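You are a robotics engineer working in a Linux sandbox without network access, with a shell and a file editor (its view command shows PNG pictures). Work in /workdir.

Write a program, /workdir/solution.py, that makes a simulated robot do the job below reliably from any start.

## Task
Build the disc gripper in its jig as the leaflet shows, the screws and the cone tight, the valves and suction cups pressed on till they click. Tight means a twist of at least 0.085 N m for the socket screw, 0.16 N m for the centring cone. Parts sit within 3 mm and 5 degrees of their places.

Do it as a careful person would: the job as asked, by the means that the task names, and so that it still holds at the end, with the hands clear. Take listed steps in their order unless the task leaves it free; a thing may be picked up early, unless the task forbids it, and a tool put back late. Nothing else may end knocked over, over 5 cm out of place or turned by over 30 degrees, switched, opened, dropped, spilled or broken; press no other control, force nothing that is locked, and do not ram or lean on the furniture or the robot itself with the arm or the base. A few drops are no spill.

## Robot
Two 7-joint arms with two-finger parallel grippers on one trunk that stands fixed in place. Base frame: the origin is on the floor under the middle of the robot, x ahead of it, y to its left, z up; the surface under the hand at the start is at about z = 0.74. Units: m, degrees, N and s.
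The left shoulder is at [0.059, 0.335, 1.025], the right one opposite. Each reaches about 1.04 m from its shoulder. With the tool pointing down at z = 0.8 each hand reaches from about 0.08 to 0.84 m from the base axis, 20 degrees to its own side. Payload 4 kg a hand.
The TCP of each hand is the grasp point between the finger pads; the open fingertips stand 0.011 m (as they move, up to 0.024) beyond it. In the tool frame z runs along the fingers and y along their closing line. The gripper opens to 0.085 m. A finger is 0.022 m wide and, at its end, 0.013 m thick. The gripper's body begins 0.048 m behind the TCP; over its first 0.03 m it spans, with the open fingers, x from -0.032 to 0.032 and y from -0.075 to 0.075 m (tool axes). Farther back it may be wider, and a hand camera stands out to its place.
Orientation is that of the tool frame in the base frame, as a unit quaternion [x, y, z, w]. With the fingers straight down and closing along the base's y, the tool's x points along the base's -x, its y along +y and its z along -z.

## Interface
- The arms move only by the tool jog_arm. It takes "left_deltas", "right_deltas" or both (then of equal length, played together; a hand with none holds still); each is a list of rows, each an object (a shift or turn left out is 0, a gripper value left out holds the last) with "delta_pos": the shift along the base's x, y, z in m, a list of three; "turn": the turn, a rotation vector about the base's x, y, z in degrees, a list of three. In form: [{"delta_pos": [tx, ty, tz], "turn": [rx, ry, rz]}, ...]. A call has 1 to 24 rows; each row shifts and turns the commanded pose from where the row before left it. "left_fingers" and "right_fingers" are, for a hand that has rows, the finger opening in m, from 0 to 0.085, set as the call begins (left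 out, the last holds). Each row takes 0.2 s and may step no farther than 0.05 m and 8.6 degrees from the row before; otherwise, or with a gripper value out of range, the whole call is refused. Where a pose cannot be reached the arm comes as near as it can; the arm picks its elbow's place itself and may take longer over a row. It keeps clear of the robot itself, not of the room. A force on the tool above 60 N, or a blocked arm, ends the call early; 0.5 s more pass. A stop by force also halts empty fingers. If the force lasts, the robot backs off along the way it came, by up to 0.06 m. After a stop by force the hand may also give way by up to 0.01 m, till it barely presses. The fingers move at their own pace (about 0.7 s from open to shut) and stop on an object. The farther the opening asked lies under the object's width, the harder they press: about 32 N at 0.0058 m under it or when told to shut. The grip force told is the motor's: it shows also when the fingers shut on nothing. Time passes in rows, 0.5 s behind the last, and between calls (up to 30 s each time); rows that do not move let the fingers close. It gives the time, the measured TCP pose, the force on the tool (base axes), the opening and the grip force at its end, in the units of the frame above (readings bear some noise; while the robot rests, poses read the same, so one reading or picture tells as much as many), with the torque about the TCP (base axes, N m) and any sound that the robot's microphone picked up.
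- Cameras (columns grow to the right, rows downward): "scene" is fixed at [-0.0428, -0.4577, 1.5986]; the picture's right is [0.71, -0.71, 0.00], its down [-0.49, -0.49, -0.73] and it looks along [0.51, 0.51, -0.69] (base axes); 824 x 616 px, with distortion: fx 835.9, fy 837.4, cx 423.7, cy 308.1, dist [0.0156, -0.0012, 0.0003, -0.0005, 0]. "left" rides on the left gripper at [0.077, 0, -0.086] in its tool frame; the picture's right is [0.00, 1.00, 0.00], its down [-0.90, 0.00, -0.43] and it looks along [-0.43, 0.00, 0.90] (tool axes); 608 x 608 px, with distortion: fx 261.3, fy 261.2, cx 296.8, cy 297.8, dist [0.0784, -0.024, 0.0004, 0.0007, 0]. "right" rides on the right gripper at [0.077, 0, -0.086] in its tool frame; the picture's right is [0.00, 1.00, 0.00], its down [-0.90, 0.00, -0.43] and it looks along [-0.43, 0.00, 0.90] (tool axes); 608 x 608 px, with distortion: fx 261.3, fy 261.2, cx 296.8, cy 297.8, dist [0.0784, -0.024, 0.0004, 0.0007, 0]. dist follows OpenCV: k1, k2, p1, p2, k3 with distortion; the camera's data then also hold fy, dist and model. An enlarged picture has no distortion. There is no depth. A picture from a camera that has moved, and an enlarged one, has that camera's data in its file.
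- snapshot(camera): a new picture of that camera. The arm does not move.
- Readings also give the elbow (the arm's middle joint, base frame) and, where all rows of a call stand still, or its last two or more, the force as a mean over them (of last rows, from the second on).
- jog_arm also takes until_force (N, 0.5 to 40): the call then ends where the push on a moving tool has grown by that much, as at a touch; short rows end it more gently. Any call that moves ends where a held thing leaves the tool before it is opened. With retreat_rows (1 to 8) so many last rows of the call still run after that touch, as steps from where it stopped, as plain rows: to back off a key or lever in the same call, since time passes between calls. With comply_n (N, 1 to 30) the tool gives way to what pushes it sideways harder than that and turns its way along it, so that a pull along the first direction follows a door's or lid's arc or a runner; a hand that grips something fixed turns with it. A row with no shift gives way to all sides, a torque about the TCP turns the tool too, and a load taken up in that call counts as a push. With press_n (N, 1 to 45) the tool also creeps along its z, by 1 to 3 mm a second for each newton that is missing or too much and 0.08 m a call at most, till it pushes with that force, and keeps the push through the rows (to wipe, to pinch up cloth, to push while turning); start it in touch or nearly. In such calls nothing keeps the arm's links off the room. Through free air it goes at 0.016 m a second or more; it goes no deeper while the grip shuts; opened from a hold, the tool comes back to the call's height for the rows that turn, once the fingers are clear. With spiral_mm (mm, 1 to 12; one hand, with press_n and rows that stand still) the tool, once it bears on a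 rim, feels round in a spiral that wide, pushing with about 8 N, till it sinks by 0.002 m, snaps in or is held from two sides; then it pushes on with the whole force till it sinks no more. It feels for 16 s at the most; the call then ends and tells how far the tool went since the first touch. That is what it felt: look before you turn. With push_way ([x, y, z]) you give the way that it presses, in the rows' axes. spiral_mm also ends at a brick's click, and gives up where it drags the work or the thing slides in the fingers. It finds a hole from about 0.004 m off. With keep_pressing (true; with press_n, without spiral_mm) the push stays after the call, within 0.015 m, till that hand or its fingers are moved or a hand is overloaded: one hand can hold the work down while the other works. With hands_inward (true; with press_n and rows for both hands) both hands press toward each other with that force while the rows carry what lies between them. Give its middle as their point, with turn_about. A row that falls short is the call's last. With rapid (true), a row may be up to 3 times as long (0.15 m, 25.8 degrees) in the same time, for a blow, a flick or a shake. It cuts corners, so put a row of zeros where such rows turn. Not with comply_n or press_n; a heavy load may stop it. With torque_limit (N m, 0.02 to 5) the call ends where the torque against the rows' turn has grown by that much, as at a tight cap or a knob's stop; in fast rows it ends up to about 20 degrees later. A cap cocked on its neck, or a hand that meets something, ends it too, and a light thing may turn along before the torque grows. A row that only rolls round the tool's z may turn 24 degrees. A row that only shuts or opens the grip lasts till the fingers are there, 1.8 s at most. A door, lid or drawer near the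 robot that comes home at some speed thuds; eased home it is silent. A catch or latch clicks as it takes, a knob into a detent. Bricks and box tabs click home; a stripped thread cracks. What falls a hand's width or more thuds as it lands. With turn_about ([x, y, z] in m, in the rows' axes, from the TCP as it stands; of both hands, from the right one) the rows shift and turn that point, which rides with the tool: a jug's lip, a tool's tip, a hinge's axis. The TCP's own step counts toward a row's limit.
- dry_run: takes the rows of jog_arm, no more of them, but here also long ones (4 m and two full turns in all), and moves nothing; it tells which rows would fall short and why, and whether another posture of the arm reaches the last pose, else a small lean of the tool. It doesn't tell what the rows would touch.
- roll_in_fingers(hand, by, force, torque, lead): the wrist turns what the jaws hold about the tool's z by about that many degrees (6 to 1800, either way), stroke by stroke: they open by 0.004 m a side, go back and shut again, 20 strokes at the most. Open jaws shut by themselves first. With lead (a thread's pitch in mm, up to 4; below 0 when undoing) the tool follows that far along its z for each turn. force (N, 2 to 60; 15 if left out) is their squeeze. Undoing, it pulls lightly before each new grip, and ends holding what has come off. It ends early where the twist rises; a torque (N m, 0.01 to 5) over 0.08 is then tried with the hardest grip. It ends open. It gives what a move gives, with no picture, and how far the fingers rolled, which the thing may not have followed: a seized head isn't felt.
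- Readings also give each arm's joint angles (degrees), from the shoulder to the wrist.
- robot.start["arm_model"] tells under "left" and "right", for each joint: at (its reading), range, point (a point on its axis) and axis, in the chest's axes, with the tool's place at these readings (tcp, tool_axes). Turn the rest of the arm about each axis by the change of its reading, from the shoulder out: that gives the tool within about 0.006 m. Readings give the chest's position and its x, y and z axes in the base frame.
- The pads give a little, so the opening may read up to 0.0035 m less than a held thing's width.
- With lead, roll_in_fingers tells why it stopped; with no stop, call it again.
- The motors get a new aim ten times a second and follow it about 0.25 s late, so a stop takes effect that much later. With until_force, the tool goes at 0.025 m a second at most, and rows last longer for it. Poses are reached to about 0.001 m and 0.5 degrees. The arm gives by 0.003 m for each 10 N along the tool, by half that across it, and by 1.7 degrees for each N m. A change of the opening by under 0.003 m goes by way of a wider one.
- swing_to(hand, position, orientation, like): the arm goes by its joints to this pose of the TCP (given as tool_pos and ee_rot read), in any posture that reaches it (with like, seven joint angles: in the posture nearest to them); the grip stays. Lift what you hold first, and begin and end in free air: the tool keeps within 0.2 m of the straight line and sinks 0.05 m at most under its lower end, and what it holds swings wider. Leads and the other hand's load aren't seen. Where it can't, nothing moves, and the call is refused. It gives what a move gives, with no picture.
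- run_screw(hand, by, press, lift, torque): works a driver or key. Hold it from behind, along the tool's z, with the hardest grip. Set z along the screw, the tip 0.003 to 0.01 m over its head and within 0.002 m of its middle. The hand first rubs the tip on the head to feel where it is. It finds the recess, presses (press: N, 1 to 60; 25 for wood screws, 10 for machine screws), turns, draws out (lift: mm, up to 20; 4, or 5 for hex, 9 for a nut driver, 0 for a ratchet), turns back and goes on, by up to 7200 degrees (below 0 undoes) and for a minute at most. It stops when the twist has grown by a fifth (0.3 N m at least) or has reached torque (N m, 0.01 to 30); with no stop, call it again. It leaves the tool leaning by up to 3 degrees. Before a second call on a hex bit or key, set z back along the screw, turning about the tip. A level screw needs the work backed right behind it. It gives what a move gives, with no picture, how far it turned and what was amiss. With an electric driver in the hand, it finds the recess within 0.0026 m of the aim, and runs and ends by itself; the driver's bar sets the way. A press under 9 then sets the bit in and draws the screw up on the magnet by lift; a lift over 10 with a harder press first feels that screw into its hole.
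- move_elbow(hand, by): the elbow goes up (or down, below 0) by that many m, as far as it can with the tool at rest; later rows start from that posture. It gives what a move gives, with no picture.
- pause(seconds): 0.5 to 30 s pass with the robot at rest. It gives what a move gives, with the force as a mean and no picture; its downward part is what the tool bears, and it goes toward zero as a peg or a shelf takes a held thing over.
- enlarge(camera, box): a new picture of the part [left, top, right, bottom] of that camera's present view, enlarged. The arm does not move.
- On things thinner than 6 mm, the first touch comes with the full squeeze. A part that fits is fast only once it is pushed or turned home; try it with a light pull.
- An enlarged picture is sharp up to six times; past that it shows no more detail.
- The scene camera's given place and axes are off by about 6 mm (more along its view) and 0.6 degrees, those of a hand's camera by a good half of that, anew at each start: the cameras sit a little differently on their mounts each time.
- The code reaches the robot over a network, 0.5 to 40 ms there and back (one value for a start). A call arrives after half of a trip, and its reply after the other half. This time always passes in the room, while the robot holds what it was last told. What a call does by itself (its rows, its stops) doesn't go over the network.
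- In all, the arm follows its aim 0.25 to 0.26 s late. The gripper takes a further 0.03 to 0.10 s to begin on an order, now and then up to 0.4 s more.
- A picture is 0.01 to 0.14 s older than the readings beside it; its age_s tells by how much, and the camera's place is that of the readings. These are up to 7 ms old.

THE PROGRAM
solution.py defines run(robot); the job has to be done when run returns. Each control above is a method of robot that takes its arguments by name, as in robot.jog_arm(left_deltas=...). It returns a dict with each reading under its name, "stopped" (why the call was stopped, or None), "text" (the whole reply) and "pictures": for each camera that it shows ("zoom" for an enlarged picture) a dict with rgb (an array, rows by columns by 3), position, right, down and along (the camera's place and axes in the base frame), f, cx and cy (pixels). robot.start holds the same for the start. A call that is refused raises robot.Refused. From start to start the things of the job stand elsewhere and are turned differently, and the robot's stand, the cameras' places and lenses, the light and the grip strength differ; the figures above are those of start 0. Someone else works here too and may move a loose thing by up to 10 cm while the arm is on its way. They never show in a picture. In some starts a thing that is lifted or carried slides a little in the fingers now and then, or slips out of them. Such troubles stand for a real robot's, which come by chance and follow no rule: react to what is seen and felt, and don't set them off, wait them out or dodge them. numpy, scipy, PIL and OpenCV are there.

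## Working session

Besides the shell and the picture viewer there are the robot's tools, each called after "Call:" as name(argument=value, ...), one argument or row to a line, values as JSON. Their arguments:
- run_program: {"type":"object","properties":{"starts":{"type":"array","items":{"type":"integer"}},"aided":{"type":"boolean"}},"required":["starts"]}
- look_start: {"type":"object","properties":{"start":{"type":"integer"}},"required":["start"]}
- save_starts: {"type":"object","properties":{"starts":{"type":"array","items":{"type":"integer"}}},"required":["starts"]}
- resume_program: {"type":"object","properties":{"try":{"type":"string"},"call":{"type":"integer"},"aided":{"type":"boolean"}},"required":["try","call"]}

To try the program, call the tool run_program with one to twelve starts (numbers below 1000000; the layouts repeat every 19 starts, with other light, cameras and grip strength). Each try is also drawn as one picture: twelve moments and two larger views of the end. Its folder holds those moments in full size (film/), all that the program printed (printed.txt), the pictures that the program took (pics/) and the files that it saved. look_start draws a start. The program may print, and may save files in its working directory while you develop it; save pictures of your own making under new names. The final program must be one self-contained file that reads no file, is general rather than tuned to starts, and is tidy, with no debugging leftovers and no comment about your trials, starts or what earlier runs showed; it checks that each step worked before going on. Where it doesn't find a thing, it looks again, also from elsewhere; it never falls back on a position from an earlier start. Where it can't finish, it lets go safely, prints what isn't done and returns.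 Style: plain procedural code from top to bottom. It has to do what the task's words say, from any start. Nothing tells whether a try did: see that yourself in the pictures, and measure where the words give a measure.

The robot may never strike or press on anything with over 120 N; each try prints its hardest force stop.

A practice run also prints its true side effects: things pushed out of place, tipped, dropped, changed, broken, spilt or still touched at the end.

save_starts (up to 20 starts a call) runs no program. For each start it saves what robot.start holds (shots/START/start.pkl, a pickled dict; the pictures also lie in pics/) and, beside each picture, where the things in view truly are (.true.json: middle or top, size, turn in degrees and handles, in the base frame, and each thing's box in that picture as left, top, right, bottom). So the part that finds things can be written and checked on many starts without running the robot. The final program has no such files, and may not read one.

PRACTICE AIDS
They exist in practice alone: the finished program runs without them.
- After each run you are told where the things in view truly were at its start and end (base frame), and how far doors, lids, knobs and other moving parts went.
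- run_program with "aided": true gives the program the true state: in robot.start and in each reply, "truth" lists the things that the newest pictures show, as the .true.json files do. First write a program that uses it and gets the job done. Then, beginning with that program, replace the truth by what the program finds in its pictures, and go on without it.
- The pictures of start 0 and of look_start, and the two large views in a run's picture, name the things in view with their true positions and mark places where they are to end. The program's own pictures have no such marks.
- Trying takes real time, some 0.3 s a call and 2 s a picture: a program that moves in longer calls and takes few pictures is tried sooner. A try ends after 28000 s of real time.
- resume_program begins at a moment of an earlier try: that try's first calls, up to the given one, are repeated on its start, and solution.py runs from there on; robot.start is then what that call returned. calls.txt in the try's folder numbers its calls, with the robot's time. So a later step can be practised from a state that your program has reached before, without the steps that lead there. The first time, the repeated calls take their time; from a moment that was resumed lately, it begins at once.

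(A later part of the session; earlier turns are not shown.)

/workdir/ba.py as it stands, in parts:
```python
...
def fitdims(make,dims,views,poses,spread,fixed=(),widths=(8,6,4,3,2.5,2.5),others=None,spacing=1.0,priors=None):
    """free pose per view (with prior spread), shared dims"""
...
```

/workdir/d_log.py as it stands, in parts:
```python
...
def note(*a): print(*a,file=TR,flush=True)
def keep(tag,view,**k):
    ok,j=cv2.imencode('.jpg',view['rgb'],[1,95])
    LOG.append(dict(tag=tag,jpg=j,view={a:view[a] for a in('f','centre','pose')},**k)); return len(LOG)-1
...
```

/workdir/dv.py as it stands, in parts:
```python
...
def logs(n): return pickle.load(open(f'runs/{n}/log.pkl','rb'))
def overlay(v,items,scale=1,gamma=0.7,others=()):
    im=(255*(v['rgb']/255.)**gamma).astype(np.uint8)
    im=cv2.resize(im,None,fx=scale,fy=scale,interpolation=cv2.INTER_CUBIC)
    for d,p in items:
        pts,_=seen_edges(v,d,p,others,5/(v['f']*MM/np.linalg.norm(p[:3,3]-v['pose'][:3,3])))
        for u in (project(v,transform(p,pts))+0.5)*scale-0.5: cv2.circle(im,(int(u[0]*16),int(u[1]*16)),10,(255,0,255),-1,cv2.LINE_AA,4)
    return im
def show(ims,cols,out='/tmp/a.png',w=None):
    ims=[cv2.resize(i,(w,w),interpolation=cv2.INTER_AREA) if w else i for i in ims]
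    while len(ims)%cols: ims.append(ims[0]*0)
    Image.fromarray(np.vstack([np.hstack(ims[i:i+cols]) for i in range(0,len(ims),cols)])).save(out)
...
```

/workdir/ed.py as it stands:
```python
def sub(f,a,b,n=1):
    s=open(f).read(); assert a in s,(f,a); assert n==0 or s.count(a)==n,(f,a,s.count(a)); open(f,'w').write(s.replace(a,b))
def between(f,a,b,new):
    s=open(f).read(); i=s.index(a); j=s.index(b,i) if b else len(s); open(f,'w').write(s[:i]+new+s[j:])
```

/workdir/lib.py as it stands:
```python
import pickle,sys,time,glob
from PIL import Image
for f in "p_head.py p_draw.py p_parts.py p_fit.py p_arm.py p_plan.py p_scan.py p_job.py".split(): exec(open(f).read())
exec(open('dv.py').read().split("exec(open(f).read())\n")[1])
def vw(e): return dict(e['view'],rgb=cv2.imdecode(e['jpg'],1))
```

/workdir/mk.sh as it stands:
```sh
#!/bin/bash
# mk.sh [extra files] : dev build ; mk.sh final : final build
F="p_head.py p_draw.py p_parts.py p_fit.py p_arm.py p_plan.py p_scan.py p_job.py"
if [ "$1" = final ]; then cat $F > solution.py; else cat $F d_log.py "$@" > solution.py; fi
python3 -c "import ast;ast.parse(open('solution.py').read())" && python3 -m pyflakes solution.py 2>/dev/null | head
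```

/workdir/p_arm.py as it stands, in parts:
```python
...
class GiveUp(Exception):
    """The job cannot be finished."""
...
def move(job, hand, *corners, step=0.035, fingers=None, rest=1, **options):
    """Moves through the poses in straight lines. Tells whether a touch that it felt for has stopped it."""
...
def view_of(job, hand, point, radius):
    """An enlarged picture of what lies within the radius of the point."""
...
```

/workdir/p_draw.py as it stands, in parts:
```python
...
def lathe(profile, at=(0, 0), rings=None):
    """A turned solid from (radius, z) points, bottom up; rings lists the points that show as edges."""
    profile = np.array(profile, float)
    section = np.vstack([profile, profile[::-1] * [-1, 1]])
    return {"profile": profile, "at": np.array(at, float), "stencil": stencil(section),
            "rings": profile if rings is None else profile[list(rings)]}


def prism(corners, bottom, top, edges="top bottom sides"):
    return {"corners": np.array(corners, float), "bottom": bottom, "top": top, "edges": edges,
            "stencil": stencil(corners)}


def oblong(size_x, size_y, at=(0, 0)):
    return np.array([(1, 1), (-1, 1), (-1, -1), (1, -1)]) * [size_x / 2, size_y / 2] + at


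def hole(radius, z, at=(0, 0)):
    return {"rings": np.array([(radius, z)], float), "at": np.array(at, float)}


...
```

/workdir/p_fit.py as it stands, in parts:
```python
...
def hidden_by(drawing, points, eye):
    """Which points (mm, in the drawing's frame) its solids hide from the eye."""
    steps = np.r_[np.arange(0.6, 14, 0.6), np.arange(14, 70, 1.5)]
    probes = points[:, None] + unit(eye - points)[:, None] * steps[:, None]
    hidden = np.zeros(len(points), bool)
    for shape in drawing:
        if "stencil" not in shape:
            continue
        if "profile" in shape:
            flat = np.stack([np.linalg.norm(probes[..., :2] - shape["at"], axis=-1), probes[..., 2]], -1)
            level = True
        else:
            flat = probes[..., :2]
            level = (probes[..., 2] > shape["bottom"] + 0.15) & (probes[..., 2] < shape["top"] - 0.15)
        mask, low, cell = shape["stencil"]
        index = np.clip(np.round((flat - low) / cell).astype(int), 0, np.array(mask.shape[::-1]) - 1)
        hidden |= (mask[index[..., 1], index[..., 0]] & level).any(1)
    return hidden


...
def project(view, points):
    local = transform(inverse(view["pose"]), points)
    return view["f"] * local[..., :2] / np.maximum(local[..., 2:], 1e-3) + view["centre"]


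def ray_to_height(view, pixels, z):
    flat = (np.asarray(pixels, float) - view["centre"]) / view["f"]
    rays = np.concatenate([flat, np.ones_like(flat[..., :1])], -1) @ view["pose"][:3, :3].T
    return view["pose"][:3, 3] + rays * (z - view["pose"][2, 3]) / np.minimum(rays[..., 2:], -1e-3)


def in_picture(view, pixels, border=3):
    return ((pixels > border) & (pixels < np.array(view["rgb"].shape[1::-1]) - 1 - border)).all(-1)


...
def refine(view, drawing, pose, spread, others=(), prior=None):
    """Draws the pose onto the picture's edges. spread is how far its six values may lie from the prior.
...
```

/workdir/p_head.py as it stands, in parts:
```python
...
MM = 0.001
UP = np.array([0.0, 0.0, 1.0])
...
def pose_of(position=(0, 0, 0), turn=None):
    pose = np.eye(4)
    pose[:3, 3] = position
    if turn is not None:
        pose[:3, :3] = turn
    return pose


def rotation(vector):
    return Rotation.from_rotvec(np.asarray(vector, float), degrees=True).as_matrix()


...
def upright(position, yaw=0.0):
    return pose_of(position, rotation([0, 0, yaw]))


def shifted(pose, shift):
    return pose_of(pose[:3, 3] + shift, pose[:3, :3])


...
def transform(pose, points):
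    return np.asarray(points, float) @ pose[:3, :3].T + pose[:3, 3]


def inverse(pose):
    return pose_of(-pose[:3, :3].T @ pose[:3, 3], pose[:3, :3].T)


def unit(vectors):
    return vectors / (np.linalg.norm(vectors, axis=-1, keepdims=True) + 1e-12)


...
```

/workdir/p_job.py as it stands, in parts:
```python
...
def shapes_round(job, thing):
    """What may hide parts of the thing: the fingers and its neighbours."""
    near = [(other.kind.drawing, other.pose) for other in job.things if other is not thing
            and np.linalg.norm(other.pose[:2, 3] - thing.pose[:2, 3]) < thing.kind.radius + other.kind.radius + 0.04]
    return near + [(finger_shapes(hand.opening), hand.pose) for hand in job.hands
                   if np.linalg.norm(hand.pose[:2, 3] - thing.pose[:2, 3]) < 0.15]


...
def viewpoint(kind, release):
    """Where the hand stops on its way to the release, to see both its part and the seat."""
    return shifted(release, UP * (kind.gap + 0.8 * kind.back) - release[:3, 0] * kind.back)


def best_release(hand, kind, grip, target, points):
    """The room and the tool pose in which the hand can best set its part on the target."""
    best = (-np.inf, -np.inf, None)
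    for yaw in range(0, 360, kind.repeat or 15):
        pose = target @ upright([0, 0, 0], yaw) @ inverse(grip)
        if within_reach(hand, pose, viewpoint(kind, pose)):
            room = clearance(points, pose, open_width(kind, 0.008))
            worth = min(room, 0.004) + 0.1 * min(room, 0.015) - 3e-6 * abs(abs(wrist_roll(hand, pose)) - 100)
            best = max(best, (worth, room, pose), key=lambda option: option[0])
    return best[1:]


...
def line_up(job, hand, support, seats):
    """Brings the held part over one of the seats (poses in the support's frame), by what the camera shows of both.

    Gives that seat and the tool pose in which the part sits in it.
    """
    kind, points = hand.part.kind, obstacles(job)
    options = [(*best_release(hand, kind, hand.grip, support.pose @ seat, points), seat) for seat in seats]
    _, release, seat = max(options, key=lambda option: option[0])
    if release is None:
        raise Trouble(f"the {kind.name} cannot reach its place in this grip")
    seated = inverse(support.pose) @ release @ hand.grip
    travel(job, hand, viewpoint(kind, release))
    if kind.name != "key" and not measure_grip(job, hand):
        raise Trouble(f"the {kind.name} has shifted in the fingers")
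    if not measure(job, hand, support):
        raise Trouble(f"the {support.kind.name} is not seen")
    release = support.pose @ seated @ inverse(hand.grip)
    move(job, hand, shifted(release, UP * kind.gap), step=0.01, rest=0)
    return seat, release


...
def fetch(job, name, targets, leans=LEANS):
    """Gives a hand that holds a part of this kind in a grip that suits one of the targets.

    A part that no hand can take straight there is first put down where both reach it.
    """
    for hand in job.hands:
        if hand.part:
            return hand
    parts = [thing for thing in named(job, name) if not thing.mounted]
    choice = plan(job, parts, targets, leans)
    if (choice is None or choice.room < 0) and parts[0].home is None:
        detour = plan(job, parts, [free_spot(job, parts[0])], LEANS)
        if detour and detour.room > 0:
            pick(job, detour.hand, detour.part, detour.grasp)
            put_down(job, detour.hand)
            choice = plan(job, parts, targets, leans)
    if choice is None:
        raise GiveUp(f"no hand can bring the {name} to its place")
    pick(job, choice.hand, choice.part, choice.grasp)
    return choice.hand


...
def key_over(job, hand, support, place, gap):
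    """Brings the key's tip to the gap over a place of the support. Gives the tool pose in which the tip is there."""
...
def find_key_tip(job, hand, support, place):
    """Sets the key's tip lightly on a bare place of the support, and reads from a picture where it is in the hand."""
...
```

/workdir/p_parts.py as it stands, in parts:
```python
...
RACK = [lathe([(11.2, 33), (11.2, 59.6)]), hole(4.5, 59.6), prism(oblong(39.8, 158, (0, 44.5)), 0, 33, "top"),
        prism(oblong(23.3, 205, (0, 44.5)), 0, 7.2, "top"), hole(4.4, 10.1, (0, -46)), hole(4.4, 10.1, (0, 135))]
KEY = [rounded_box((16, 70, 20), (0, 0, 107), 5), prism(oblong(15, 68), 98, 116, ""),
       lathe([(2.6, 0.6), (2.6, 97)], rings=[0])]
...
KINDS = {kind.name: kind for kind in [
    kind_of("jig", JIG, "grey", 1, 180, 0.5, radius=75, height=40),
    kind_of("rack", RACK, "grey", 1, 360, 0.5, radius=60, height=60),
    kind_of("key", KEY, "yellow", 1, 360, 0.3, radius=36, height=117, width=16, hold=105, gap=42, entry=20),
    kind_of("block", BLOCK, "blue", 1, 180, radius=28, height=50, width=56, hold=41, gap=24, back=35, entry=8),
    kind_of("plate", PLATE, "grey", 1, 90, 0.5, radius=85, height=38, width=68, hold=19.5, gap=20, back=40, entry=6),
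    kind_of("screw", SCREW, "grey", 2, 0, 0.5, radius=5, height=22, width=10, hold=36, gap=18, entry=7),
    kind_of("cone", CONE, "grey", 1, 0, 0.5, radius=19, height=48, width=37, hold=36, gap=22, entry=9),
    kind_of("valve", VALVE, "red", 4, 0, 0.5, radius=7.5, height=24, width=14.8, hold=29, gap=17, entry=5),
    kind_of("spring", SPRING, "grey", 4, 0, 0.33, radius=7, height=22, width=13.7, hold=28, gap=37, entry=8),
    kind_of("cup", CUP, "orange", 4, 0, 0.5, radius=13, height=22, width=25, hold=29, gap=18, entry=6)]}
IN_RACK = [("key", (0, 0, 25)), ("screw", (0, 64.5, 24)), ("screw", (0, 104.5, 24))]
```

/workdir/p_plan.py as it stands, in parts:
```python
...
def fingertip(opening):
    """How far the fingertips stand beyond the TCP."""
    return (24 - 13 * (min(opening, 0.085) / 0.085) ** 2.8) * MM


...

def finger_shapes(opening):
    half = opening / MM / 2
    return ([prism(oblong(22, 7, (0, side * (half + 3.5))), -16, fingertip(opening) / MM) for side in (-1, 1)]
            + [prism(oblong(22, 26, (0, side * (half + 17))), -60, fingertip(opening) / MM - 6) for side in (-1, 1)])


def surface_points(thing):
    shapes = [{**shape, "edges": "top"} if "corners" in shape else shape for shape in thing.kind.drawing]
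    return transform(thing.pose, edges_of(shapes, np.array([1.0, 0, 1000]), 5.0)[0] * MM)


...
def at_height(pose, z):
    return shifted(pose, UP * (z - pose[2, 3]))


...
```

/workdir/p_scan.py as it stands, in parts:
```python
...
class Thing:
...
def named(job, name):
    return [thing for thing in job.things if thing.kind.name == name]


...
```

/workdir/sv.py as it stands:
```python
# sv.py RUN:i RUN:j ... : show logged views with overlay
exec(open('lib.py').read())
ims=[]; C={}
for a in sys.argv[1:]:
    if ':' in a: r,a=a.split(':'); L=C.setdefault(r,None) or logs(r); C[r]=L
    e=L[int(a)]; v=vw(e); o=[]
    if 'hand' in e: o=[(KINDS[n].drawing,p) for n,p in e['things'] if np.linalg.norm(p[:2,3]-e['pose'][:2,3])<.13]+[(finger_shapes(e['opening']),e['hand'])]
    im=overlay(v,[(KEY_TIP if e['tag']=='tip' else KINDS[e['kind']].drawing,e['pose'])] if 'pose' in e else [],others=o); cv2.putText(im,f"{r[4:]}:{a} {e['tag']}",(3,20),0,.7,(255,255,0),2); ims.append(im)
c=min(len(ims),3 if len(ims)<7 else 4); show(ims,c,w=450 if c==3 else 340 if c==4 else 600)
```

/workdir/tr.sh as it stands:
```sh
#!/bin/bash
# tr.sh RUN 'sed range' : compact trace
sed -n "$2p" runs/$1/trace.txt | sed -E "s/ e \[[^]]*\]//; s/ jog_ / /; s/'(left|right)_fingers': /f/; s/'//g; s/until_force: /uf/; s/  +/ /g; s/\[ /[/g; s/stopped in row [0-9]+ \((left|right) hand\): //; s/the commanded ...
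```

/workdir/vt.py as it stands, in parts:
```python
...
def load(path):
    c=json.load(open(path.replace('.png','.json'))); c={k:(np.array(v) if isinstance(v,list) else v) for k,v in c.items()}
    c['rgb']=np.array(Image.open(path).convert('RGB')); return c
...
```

View /tmp/a.png

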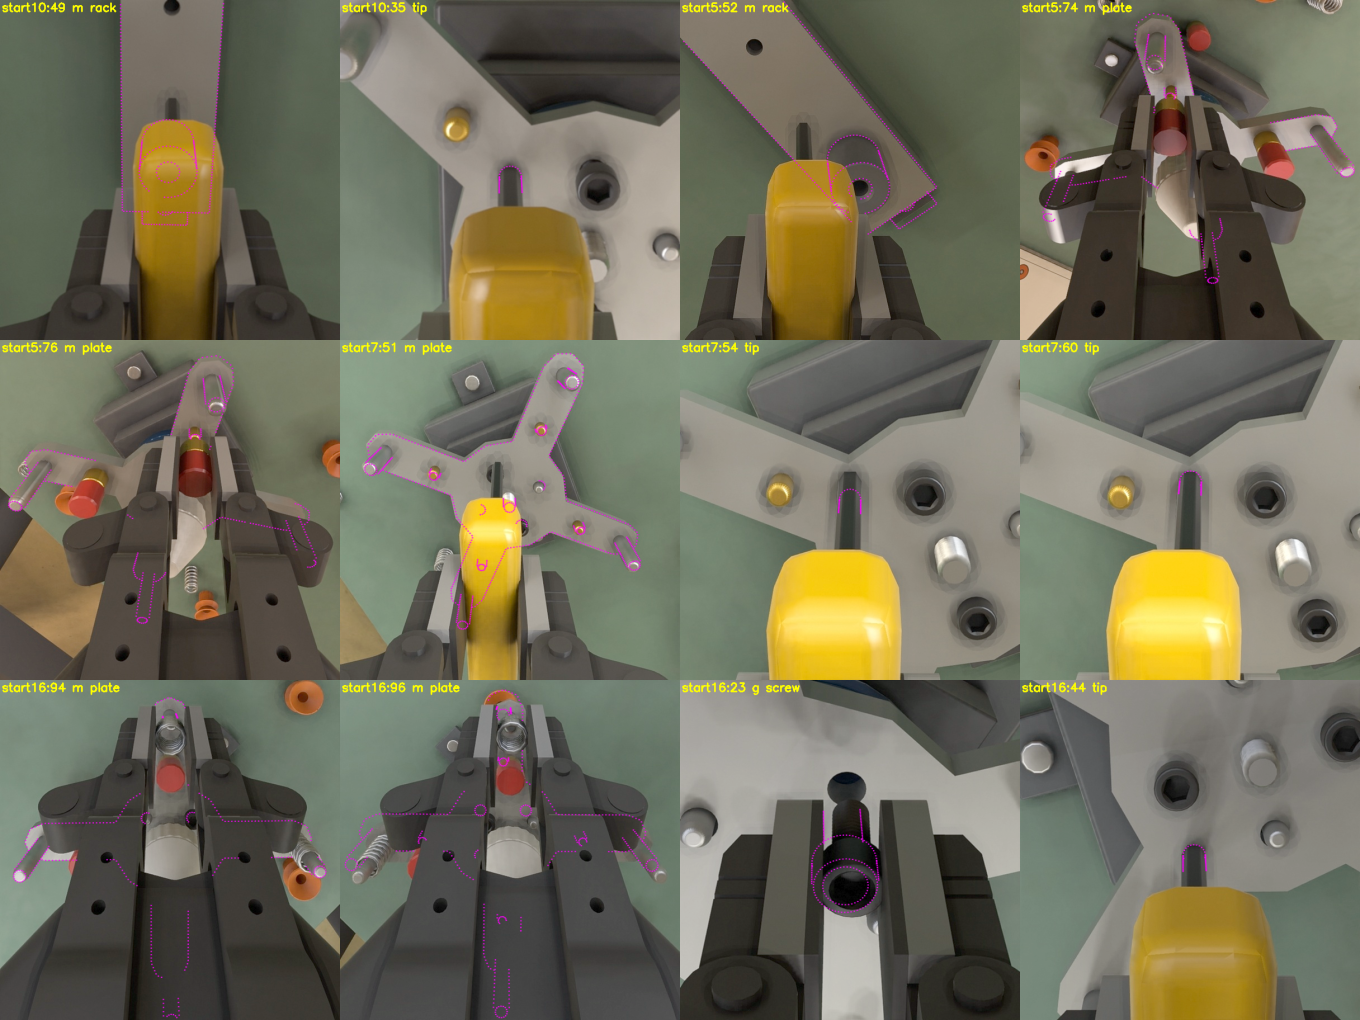

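```bash
cd /workdir && W=150 ./tr.sh 020_start7 '/== key/,/measure rack/' | grep -E "run_|tip|TROU|==|TOUCH" | sed -E 's/\{torque[^}]*\}//' | head -40; for s in 10 5 16; do ./tr.sh 020_start$s '1,$' | grep -E "run_" | sed -E 's/\{torque[^}]*\}//; s/F \[[^]]*\]//' | cut -c1-140; echo; done
```

```text
== key (right, 47.0, 46.8, 0) 0.1
#107 231.7 r {uf3} [637.8 -99.4 914.5] y-271 F [0.1, 0.1, 1.2] o 0.0158 20.0 [TOUCH]
 tip 34 [-1.94 -0.74 104.4 ] 0.52
#114 305.7 r run_  [619.8 -93.8 926.1] y-89 F [0.3, 0.7, 0.5] o 0.0158 21.1 [turned: 0.0, stopped: the bit has found no recess]
#119 373.6 r run_  [617.3 -97.6 928.9] y41 F [0.1, 0.5, -0.5] o 0.0158 20.6 [turned: 351.0]
#124 443.4 r run_  [616. -97.3 930.7] y-137 F [0.4, -1.3, -0.3] o 0.0158 20.7 [turned: 0.0, stopped: the bit has found no recess]
#129 513.7 r run_  [617.8 -99.9 930.2] y-151 F [-0.5, 0.1, 0.1] o 0.0158 20.7 [turned: 0.0, stopped: the bit has found no recess]
#134 573.9 r run_  [616.5 -95.4 929. ] y-312 F [0.7, 0.2, -0.4] o 0.0158 20.7 [turned: 171.0, stopped: the bit has found no recess]
#139 631.6 r run_  [616.6 -97.6 920.8] y-299 F [0.1, 0.2, 1.0] o 0.0158 20.8 [turned: 313.0, stopped: the twist has grown]
#144 641.8 r {uf3} [599.2 -60.3 918.8] y-299 F [-0.5, -0.4, 0.6] o 0.0158 20.8 [TOUCH]
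 tip 43 [-1.1 -0.12 108.75] 0.57
#151 713.8 r run_  [622.2 -60.3 931.3] y-94 F [-0.1, -0.5, 0.1] o 0.0158 20.7 [turned: 0.0, stopped: the bit has found no recess]
#156 772.4 r run_  [619.7 -61.2 936.5] y-96 F [0.4, -0.7, 6.0] o 0.0158 21.2 [turned: 0.0, stopped: the bit has found no recess]
#161 831.4 r run_  [620.5 -70.9 931.4] y-285 F [-0.1, -0.3, -1.4] o 0.0158 20.7 [turned: 616.0, stopped: it turns freely and follows no 
#166 906.1 r run_  [610.9 -67. 936.7] y45 F [0.1, -0.9, -0.2] o 0.0158 21.3 [turned: 634.0]
#171 975.5 r run_  [614.5 -63.5 941.2] y-128 F [0.2, -0.8, -0.1] o 0.0158 20.5 [turned: 0.0, stopped: the bit has found no recess]
#176 1045.8 r run_  [622. -50.9 934.9] y-313 F [0.1, 0.1, -1.3] o 0.0158 21.2 [turned: 211.0]
#181 1116.0 r run_  [615.9 -62. 936.2] y-112 F [0.9, -0.6, -0.7] o 0.0158 20.8 [turned: 0.0, stopped: the bit has found no recess]
!! TROUBLE the plate is not seen
#189 1131.2 r {uf3} [598. -61.4 930.2] y-112 F [1.0, -0.3, -0.3] o 0.0158 20.5 [TOUCH]
 tip 54 [-1.1 -0.12 108.75] 0.42
!! TROUBLE the keys tip is not seen
#196 1143.2 r {uf3} [598.5 -61.6 929.4] y-112 F [0.5, -0.1, 0.1] o 0.0158 21.2 [TOUCH]
 tip 57 [-1.1 -0.12 108.75] 0.42
!! TROUBLE the keys tip is not seen
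#203 1155.3 r {uf3} [599.3 -61.3 930.5] y-112 F [-0.4, -1.1, -0.3] o 0.0158 21.2 [TOUCH]
 tip 60 [6.4 0.09 120.15] 0.89
#210 1226.0 r run_  [617.6 -59.5 941.4] y-309 F [0.5, 0.2, -0.4] o 0.0158 20.9 [turned: 371.0]
#215 1300.5 r run_  [616.8 -59.8 936.8] y-306 F [0.2, 0.1, -0.9] o 0.0158 20.5 [turned: 441.0]
#220 1326.2 r run_  [617.9 -60.3 932.4] y-86 F [0.0, -0.4, -0.2] o 0.0158 20.6 [turned: 20.0, stopped: the twist has grown]
#114 294.2 r run_  [467.6 1.9 929.4] y32  o 0.0155 38.3 [turned: 331.0]
#119 351.8 r run_  [468.8 0.1 930.4] y36  o 0.0155 39.0 [turned: 302.0]
#124 412.9 r run_  [466.9 0.6 926. ] y32  o 0.0155 39.0 [turned: 180.0]
#129 468.6 r run_  [467.7 2. 927.9] y30  o 0.0155 39.2 [turned: 392.0]
#134 520.5 r run_  [468.7 3.4 918.8] y-87  o 0.0155 38.5 [turned: 5.0, stopped: the twist has grown]
#146 605.2 r run_  [466.4 37.1 929.6] y44  o 0.0155 39.0 [turned: 704.0]
#151 662.5 r run_  [467.3 37.6 929.9] y43  o 0.0155 38.6 [turned: 321.0]
#156 725.8 r run_  [467.1 36.9 927.3] y38  o 0.0155 38.6 [turned: 181.0]
#161 784.9 r run_  [467.9 36.2 925.6] y40  o 0.0155 38.9 [turned: 381.0]
#166 809.2 r run_  [468.5 37.7 918.6] y-88  o 0.0155 38.8 [turned: 5.0, stopped: the twist has grown]

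#124 326.3 r run_  [568.1 99.8 927.6] y-283  o 0.0157 26.2 [turned: 201.0]
#129 388.8 r run_  [567.5 101.2 927.1] y-290  o 0.0157 25.7 [turned: 361.0]
#134 450.1 r run_  [564.9 100. 928.2] y-292  o 0.0157 25.8 [turned: 302.0]
#139 506.0 r run_  [565.8 101.5 924.1] y-284  o 0.0157 26.0 [turned: 423.0]
#144 551.5 r run_  [567. 101. 917.8] y-40  o 0.0157 25.4 [turned: 192.0, stopped: the twist has grown]
#156 642.1 r run_  [565.5 134.4 927.1] y-294  o 0.0157 25.7 [turned: 421.0]
#161 703.6 r run_  [566.1 135.3 924.5] y-287  o 0.0157 25.3 [turned: 361.0]
#166 763.6 r run_  [565. 134.6 924.5] y-286  o 0.0157 25.7 [turned: 312.0]
#171 825.8 r run_  [566.2 134.4 921.8] y-288  o 0.0157 26.3 [turned: 321.0]
#176 857.3 r run_  [567.9 135.8 917.5] y-130  o 0.0157 26.0 [turned: 35.0, stopped: the twist has grown]

#118 321.3 r run_  [618.5 7.3 927.3] y-83  o 0.0158 38.4 [turned: 0.0, stopped: the bit has found no recess]
#123 390.8 r run_  [617. 3.7 929.9] y-304  o 0.0158 37.8 [turned: 140.0]
#128 451.1 r run_  [616.3 4.3 926.3] y-306  o 0.0158 38.1 [turned: 301.0]
#133 512.9 r run_  [616.6 4.5 927. ] y51  o 0.0158 37.8 [turned: 351.0]
#138 573.6 r run_  [616.4 2.9 924.8] y-307  o 0.0158 38.0 [turned: 311.0]
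#143 628.5 r run_  [617.5 3.5 918.2] y-196  o 0.0158 38.0 [turned: 216.0, stopped: the twist has grown]
#155 712.6 r run_  [616.2 38.5 926.5] y-105  o 0.0158 37.6 [turned: 0.0, stopped: the bit has found no recess]
#160 785.3 r run_  [614.9 45.6 920.3] y-284  o 0.0158 37.7 [turned: 81.0]
#165 855.4 r run_  [612.2 35.4 925.2] y-100  o 0.0158 38.1 [turned: 0.0, stopped: the bit has found no recess]
#170 918.2 r run_  [613.4 38.6 925. ] y-305  o 0.0158 37.7 [turned: 674.0]
#175 980.4 r run_  [613. 38. 925.1] y-304  o 0.0158 37.7 [turned: 272.0]
#180 1037.2 r run_  [613. 39.1 918. ] y-205  o 0.0158 38.1 [turned: 313.0, stopped: the twist has grown]
```

```bash
cd /workdir && grep -E "  grip|== " runs/020_start7/trace.txt | sed -E 's/ +/ /g' | cut -c1-90 | head -20; python3 - <<'E'
exec(open('ed.py').read())
between('p_plan.py','def finger_shapes','def surface_points','''def hand_shapes(opening):
    """The hand as a drawing, for what it hides from its camera."""
    half = opening / MM / 2
    sides = [(22, half, half + 7, -16, fingertip(opening) / MM), (22, half + 7, half + 18, -40, fingertip(opening) / MM - 7),
             (36, half + 8, half + 36, -45, -14), (40, 0.5 * half + 2, 77, -100, -32)]
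    return [prism(oblong(40, 80), -100, -46)] + [
        prism(oblong(size, outer - inner, (0, side * (inner + outer) / 2)), bottom, top)
        for size, inner, outer, bottom, top in sides for side in (-1, 1)]


''')
sub('p_job.py','finger_shapes','hand_shapes',0); sub('sv.py','finger_shapes','hand_shapes')
sub('p_fit.py','np.arange(14, 70, 1.5)]','np.arange(14, 60, 1.5), np.arange(60, 200, 4)]')
sub('p_parts.py','hole(4.4, 10.1, (0, 135))]','hole(4.4, 10.1, (0, 135)),\n        hole(3.4, 33, (0, 64.5)), hole(3.4, 33, (0, 104.5))]')
sub('p_job.py','''    near = [(other''','''    for hand in job.hands:
        if hand.part:
            hand.part.pose = hand.pose @ hand.grip
    near = [(other''')
sub('p_job.py','other.kind.radius + 0.04]','other.kind.radius + 0.06]')
E
cat > t4.py <<'E'
exec(open('lib.py').read())
ims=[]
for r,i in [('020_start5',74),('020_start16',94),('020_start7',51),('020_start10',49),('020_start10',12),('020_start5',52)]:
    L=logs(r); e=L[i]; v=vw(e); k=KINDS[e['kind']]
    o=[(KINDS[n].drawing,p) for n,p in e['things'] if np.linalg.norm(p[:2,3]-e['pose'][:2,3])<.15 and n!='key']+[(hand_shapes(e['opening']),e['hand'])]
    if abs(e['opening']-.0157)<.0005: o.append((KEY,e['hand']@pose_of([0,0,.105],rotation([0,180,0])@rotation([0,0,90]))))
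    p,s=refine(v,k.drawing,e['pose'],[0.002, 0.002, 0.002, 0.2, 0.2, 2],o); print(e['kind'],s)
    yy,xx=np.mgrid[:608:6,:608:6]; P=ray_to_height(v,np.stack([xx,yy],-1).reshape(-1,2),e['pose'][2,3]+.01); b=inverse(e['hand']); h=hidden_by(o[-1][0] if len(o[-1][0])>5 else o[-2][0],transform(b,P)/MM,transform(b,v['pose'][:3,3])/MM)
    im=overlay(v,[(k.drawing,p)],others=o)
    for u in np.stack([xx,yy],-1).reshape(-1,2)[h]: im[u[1]:u[1]+2,u[0]:u[0]+2]=(0,255,255)
    ims.append(im)
show(ims,3,w=440)
E
python3 t4.py
```

```text
== block ('left', 50.0, 6.9, 0) 0.1
 grip block 12 [-0.1 -0. 1.2 -0.1 -0.1 0.1] [-0.1 -0. 42.2] 0.92 
 grip block 13 [-0.1 -0. 0. 0. -0.1 -0. ] [-0.2 -0. 42.2] 0.88 
== plate ('right', 50.0, 4.2, 12) 0.1
 grip plate 17 [-0.4 -0.1 -0. -0. -0.1 -0.1] [-1.8 -0.1 20.8] 0.8 
 grip plate 18 [-0.1 0. 0.1 0.1 0.1 0. ] [-1.9 -0.1 20.9] 0.78 
== screw ('right', 3.3, 1.2, 0) 1.8
 grip screw 22 [ 0.7 0. 0. -0.1 1.8 0. ] [ 0.8 0. 35.9] 0.86 
 grip screw 23 [ 0. -0. -0.8 0.1 -1.6 0. ] [ 0. -0. 36.2] 0.85 
== screw ('right', 3.2, 1.7, 12) 0.4
 grip screw 27 [-1.1 -0.5 0. 1.2 -0.7 0. ] [ 2.2 -0.6 39.5] 0.7 
 grip screw 28 [ 0. -0.2 0.3 1. 1.2 -0. ] [ 2.4 -0.8 39.5] 0.83 
== key ('right', 47.0, 46.8, 0) 0.1
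plate 0.6848249027237354
plate 0.7441860465116279
plate 0.7733990147783252
rack 0.9548872180451128
block 0.9267461669505963
rack 0.5198863636363636
```

View /tmp/a.png

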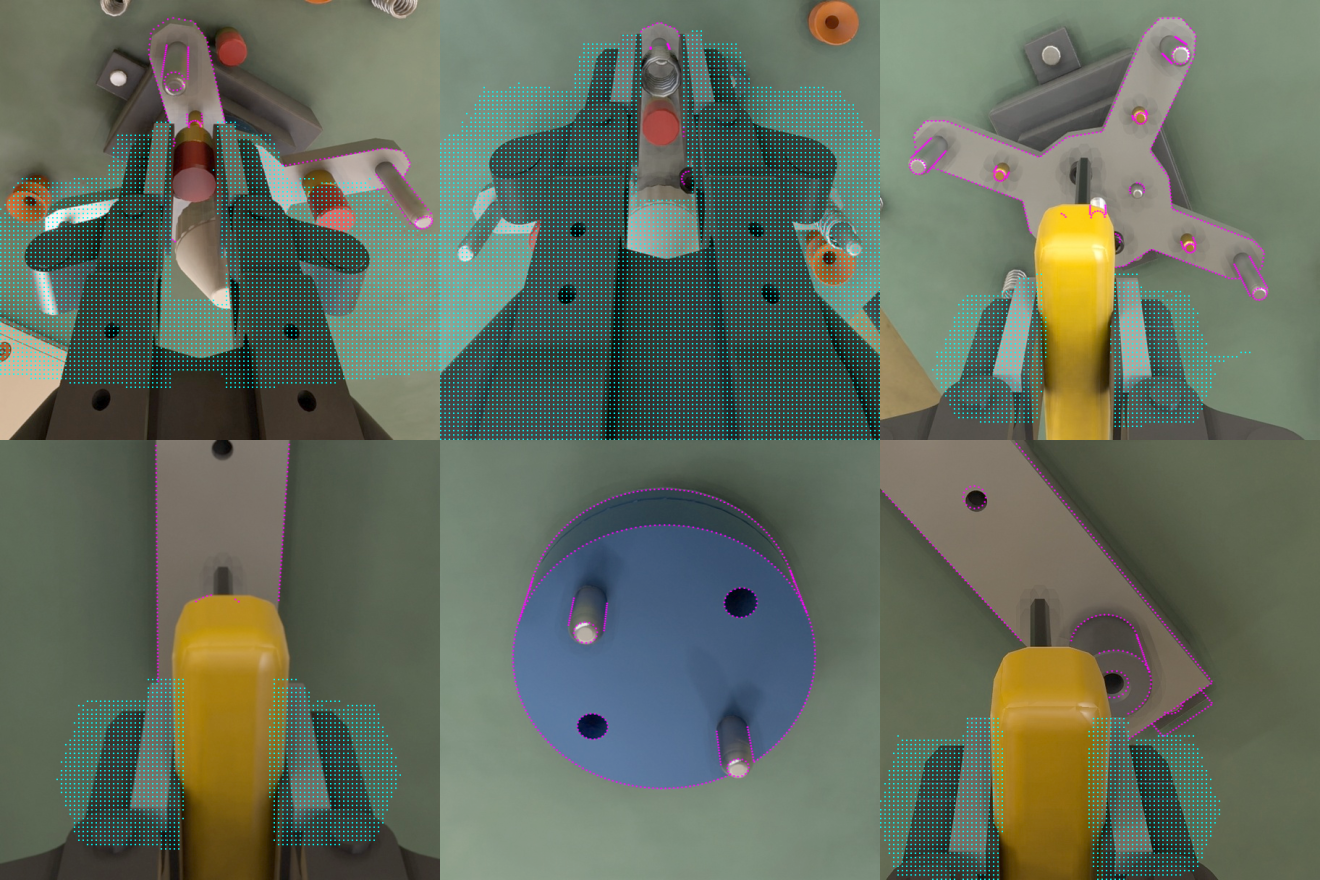

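```bash
cd /workdir && sed -i 's/np.arange(60, 200, 4)\]/np.arange(60, 280, 5)]/' p_fit.py && cat > t3.py <<'E'
exec(open('lib.py').read()); exec(open('ba.py').read().split('\n',1)[1])
V=[];P=[];O=[]
KG=pose_of([0,0,.105],rotation([0,180,0])@rotation([0,0,90]))
for r in ['020_start10','020_start5','020_start7','020_start16']:
    L=logs(r); R=[e for e in L if e['tag']=='m rack']; seen=[]
    p0=R[0]['guess']
    for e in R:
        if any(np.abs(e['hand']-h).max()<.02 for h in seen): continue
        seen.append(e['hand']); V.append(vw(e)); P.append(e['guess']); O.append([(hand_shapes(e['opening']),e['hand']),(KEY,e['hand']@KG)])
    for e in L:
        if e['tag']=='scan' and in_picture(vw(e),project(vw(e),transform(p0,[0,.04,.03])),60):
            V.append(vw(e)); P.append(p0); O.append([(KINDS[n].drawing,p0@upright(np.array(s)*MM)) for n,s in IN_RACK])
        if e['tag']=='m screw' and e['guess'][2,3]<.77:
            V.append(vw(e)); P.append(p0); O.append([(KINDS[n].drawing,p0@upright(np.array(s)*MM)) for n,s in IN_RACK]) if 0 else (V.pop(),P.pop())
print(len(V))
def make(y0,y1,w,e0,e1,ew,b0,b1,br,eh,tr,th,fr,h0,h1,hr,top): return [lathe([(tr, top), (tr, th)],rings=[1]), hole(fr, th), prism([(w,y1),(-w,y1),(-w,y0),(w,y0)], 0, top, "top"),prism([(ew,e1),(-ew,e1),(-ew,e0),(ew,e0)], 0, eh, "top"),hole(br,10.1,(0,b0)),hole(br,10.1,(0,b1)),hole(hr,top,(0,h0)),hole(hr,top,(0,h1))]
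d,P=fitdims(make,dict(y0=-34.5,y1=123.5,w=19.9,e0=-58,e1=147,ew=11.6,b0=-46,b1=135,br=4.4,eh=7.2,tr=11.2,th=59.6,fr=4.5,h0=64.5,h1=104.5,hr=3.3,top=33),V,P,[.003,.003,.002,.1,.1,2],spacing=1.503,others=O,widths=(12,10,8,6,4,3,2.5,2.5))
print(np.array([p[:3,3]*1e3 for p in P]).T)
show([overlay(v,[(make(**d),p)],others=o) for v,p,o in list(zip(V,P,O))[::2][:6]],3,w=440)
E
python3 t3.py
```

```text
14
{'y0': -34.91, 'y1': 123.64, 'w': 19.93, 'e0': -56.24, 'e1': 145.05, 'ew': 11.51, 'b0': -46.69, 'b1': 135.62, 'br': 4.68, 'eh': 6.86, 'tr': 11.85, 'th': 62.24, 'fr': 4.18, 'h0': 64.54, 'h1': 103.62, 'hr': 3.25, 'top': 34.87} share 0.877086011955661
[[ 588.34  590.11  688.87  687.73  688.    686.83  687.29  687.74  737.45  737.82  738.54  738.35  737.92  737.16]
 [-273.47 -274.14 -174.56 -173.47 -174.31 -171.89 -174.91 -173.73 -373.39 -373.37 -373.2  -274.78 -275.51 -273.68]
 [ 738.05  741.38  738.46  737.22  739.91  743.06  742.08  739.25  737.78  738.13  742.45  739.62  740.57  742.51]]
```

View /tmp/a.png

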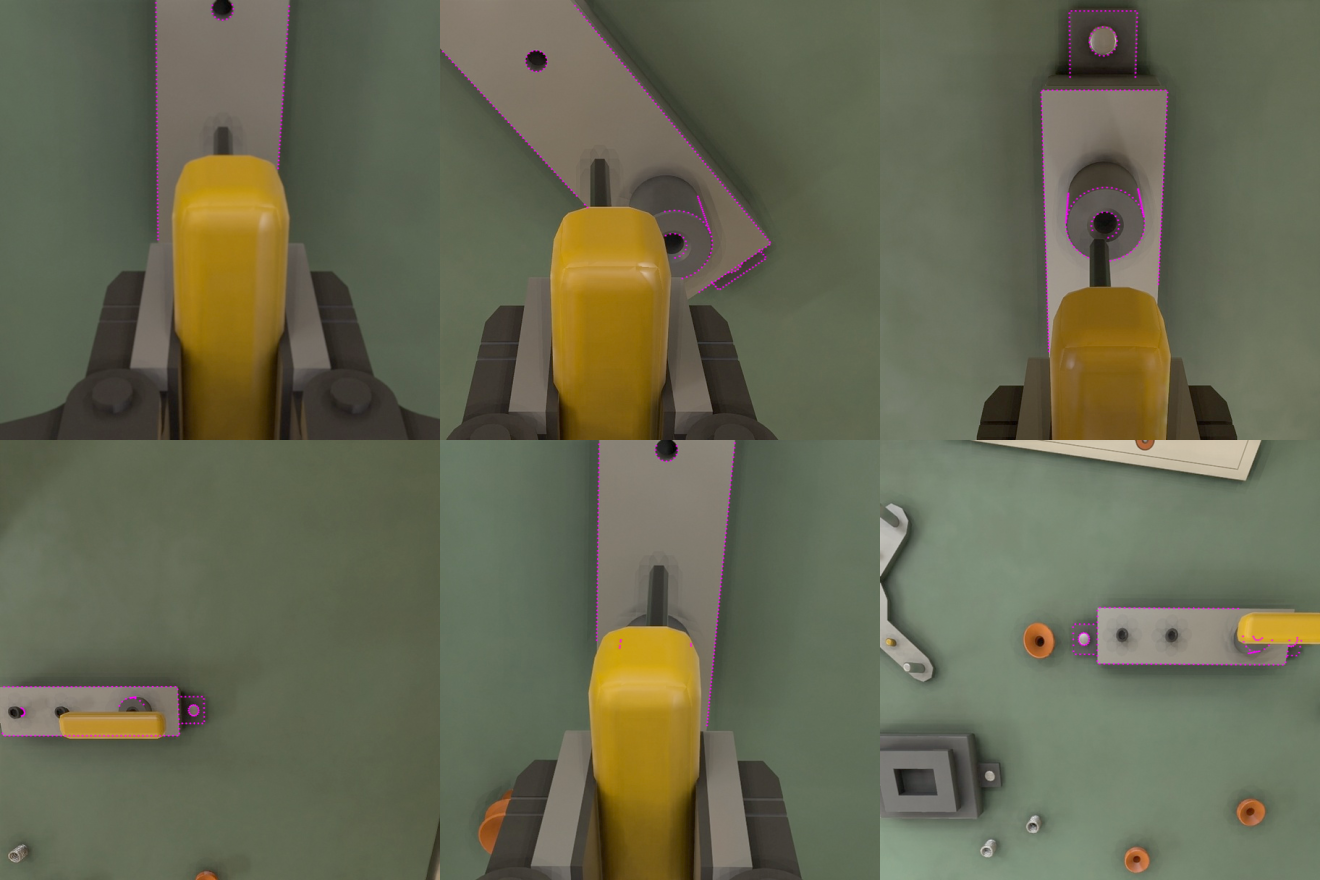

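```bash
cd /workdir && for s in 10 5 7 16; do ./tr.sh 020_start$s '1,$' | grep -E "^==|uf3.*TOUCH" | awk '/^==/{k=$2" "$6} /TOUCH/&&k!~/key/{print k,$3,$7,$(NF-2)}' | tr -d '])' | tr '\n' ';'; echo; done; W=140 ./tr.sh 020_start16 '/== cone/,$' | grep -E "depth|==|roll|snap|went" | sed -E 's/\{[^}]*\}//' | head -50
```

```text
screw 0 r 796.3 0.0237;screw 12 r 797.6 0.0232;
screw 0 r 796.2 0.0233;screw 12 r 797.8 0.0234;cone 0 l 759.7 0.0506;valve 0 l 764.2 0.0278;valve 0 l 765. 0.0275;
screw 0 r 795.8 0.0224;screw 12 r 797.5 0.0234;
screw 0 r 796.3 0.0228;screw 12 r 798.4 0.0231;cone 0 l 761.1 0.0506;valve 0 l 763.8 0.0272;valve 0 l 764. 0.0279;valve 0 l 764.5 0.0282;valve 0 l 763.8 0.0277;spring 0 r 763.4 0.0267;spring 24 l 766. 0.0272;spring 24 r 766.2 0.0261;
== cone (left, 50.0, 0.4, 0) 0.1
 depth [0. 0. 2.8 -0. -0. 0. ]
#213 1163.6 l roll  [616.5 21.5 849.8] y-31 F [-1.1, 0.2, -0.6] o 0.0543 0.1 [fingers rolled: 780.0, strokes: 5]
#214 1230.4 l roll  [618. 20.1 848.7] y84 F [-0.6, -0.5, 0.3] o 0.0543 0.0 [fingers rolled: 656.0, strokes: 6, stop
== valve (left, 35.7, -4.2, 0) 5.7
 depth [0. 0. 4.7 0. -0. 0. ]
#234 1275.6 l  [586.4 -12.9 838.4] y31 F [-1.3, 3.5, 7.2] o 0.0145 38.1 [heard: snap]
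 depth [0.5 -0.5 -2.1 0.1 -0.2 -0.2]
== valve (left, 50.0, -4.2, 0) 3.0
#253 1315.8 l  [582.9 50.1 840.6] y31 F [0.7, 0.2, 0.9] o 0.0145 38.1 [went: [-0.0012, 0.0009, -0.0057], it sank a
 depth [0.9 -0.3 0.2 -0.9 -2.4 -0.5]
#254 1317.9 l  [581.7 51.5 839.7] y31 F [-5.0, 3.4, 13.9] o 0.0145 37.7 [heard: snap]
 depth [-0.3 1.1 -0.7 -1.1 -2.8 -0.6]
== valve (left, 50.0, -4.2, 0) 2.3
 depth [0. 0. 4.8 0. -0. 0. ]
#273 1355.4 l  [651.2 50.7 839.4] y30 F [-2.0, 1.8, 11.8] o 0.0137 38.4 [heard: snap]
 depth [3. -0.6 -1.6 -0.2 0. -0. ]
== valve (left, 2.5, -4.2, 0) 0.6
#292 1397.3 l  [650.1 -11.3 840.7] y26 F [-0.1, 0.2, 1.4] o 0.015 38.2 [went: [0.002, 0.0004, -0.0064], it sank an
 depth [2.2 0.9 0.1 2.5 2.5 -3.2]
#295 1403.7 l  [650.5 -13.1 839.6] y26 F [-2.2, 1.5, 29.5] o 0.015 37.8 [heard: snap]
 depth [2.6 -0.8 -1. 3.1 2.5 -3.4]
== spring (right, 50.0, -10.5, 0) 5.5
 depth [0. 0. 1. -0. 0. -0.]
== spring (left, 13.7, -8.9, 24) 3.2
 depth [0. 0. 0.5 0. 0. -0. ]
== spring (right, 16.7, -9.2, 24) 1.7
```

```bash
cd /workdir && python3 - <<'E'
exec(open('ed.py').read())
between('p_parts.py','RACK = ','KEY = ','''RACK = [lathe([(11.9, 33), (11.9, 60.3)], rings=[1]), hole(4.7, 60.3), prism(oblong(40, 159, (0, 44.5)), 0, 33, "top"),
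        prism(oblong(23.2, 202, (0, 44.5)), 0, 6, "top"), hole(4.6, 9, (0, -46.8)), hole(4.6, 9, (0, 135.8)),
        hole(3.25, 33, (0, 64.5)), hole(3.25, 33, (0, 104.5))]
''')
sub('p_parts.py','gap=18, entry=7)','gap=18, back=50, entry=7)'); sub('p_parts.py','gap=22, entry=9)','gap=22, back=50, entry=9)')
sub('p_parts.py','gap=17, entry=5)','gap=17, back=55, entry=6)'); sub('p_parts.py','gap=37, entry=8)','gap=37, back=50, entry=8)'); sub('p_parts.py','gap=18, entry=6)','gap=18, back=50, entry=6)')
sub('p_job.py','''    return shifted(release, UP * (kind.gap + 0.8 * kind.back) - release[:3, 0] * kind.back)''','''    height = max(kind.gap, 0.055) if kind.back else kind.gap
    return shifted(release, UP * height - unit(release[:3, 0] * [1, 1, 0]) * kind.back)''')
sub('p_job.py','''    best = (-np.inf, -np.inf, None)
''','''    best = (-np.inf, -np.inf, None)
    points = points[np.linalg.norm(points[:, :2] - target[:2, 3], axis=1) > min(kind.radius, 0.03) + 0.001]
''')
sub('p_job.py','''    move(job, hand, shifted(release, UP * kind.gap), step=0.01, rest=0)
    return seat''','''    move(job, hand, at_height(release, hand.pose[2, 3]), shifted(release, UP * kind.gap), step=0.015, rest=0)
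    return seat''')
open('d_log.py','a').write('''
CK={}
def checkpoint(job,name):
    ix=lambda t:None if t is None else job.things.index(t)
    CK[name]=pickle.dumps(dict(NC=NC[0],wall=job.wall,ground=job.ground,things=[(t.kind.name,t.pose,t.mounted,t.home) for t in job.things],hands=[{**vars(h),'part':ix(h.part)} for h in job.hands])); note('CHECKPOINT',name,NC[0]); pickle.dump(CK,open('ck.pkl','wb'))
def restore(job):
    import base64,zlib
    d=pickle.loads(zlib.decompress(base64.b64decode(STATE))); NC[0]=d['NC']; job.wall,job.ground=d['wall'],d['ground']; job.things=[Thing(KINDS[a[0]],*a[1:]) for a in d['things']]
    job.hands=[SimpleNamespace(**{**h,'part':None if h['part'] is None else job.things[h['part']]}) for h in d['hands']]
@wrapped
def _tighten(inner,job,*a):
    if 'key' not in CK: checkpoint(job,'key')
    return inner(job,*a)
@wrapped
def _fill(inner,job,name,*a):
    checkpoint(job,name); return inner(job,name,*a)
''')
E
cat > st.py <<'E'
# st.py RUN name -> x_state.py, prints call number
import sys,pickle,base64,zlib
b=pickle.load(open(f'runs/{sys.argv[1]}/ck.pkl','rb'))[sys.argv[2]]; print('call',pickle.loads(b)['NC']); open('x_state.py','w').write('STATE=%r\n'%base64.b64encode(zlib.compress(b)))
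E
cat > x_key.py <<'E'
def about(hand,pose,yaw,shift=(0,0,0)):
    tip=transform(pose,hand.grip[:3,3]); return shifted(pose_of(tip)@upright([0,0,0],yaw)@pose_of(-tip)@pose,np.array(shift))
def tipz(job,hand,plate): note('   TIP',(transform(inverse(plate.pose)@hand.pose@hand.grip,[0,0,0])*1e3).round(1))
def tighten(job,plate,seat):
    rack = named(job, "rack")[0]
    hand = fetch(job, "key", [rack.pose @ named(job, "key")[0].home], (0,))
    checkpoint(job,'held')
    find_key_tip(job, hand, plate, rotation([0, 0, 45]) @ unit(seat[:3, 3] * [1, 1, 0]) * 0.027 + UP * 0.008)
    pose=key_over(job, hand, plate, seat[:3, 3] + UP * KINDS["screw"].height, 0.005)
    move(job,hand,shifted(pose,-UP*.006),step=.001,until_force=2); tipz(job,hand,plate)
    keep('t',view_of(job,hand,transform(hand.pose,hand.grip[:3,3]),.01))
    for k in range(8):
        move(job,hand,about(hand,hand.pose,-15),press_n=3,push_way=[0,0,-1],rest=2); tipz(job,hand,plate)
        if k%2: keep('t',view_of(job,hand,transform(hand.pose,hand.grip[:3,3]),.01))
    raise GiveUp('x')
E
./mk.sh x_key.py
```

```text
(no output)
```

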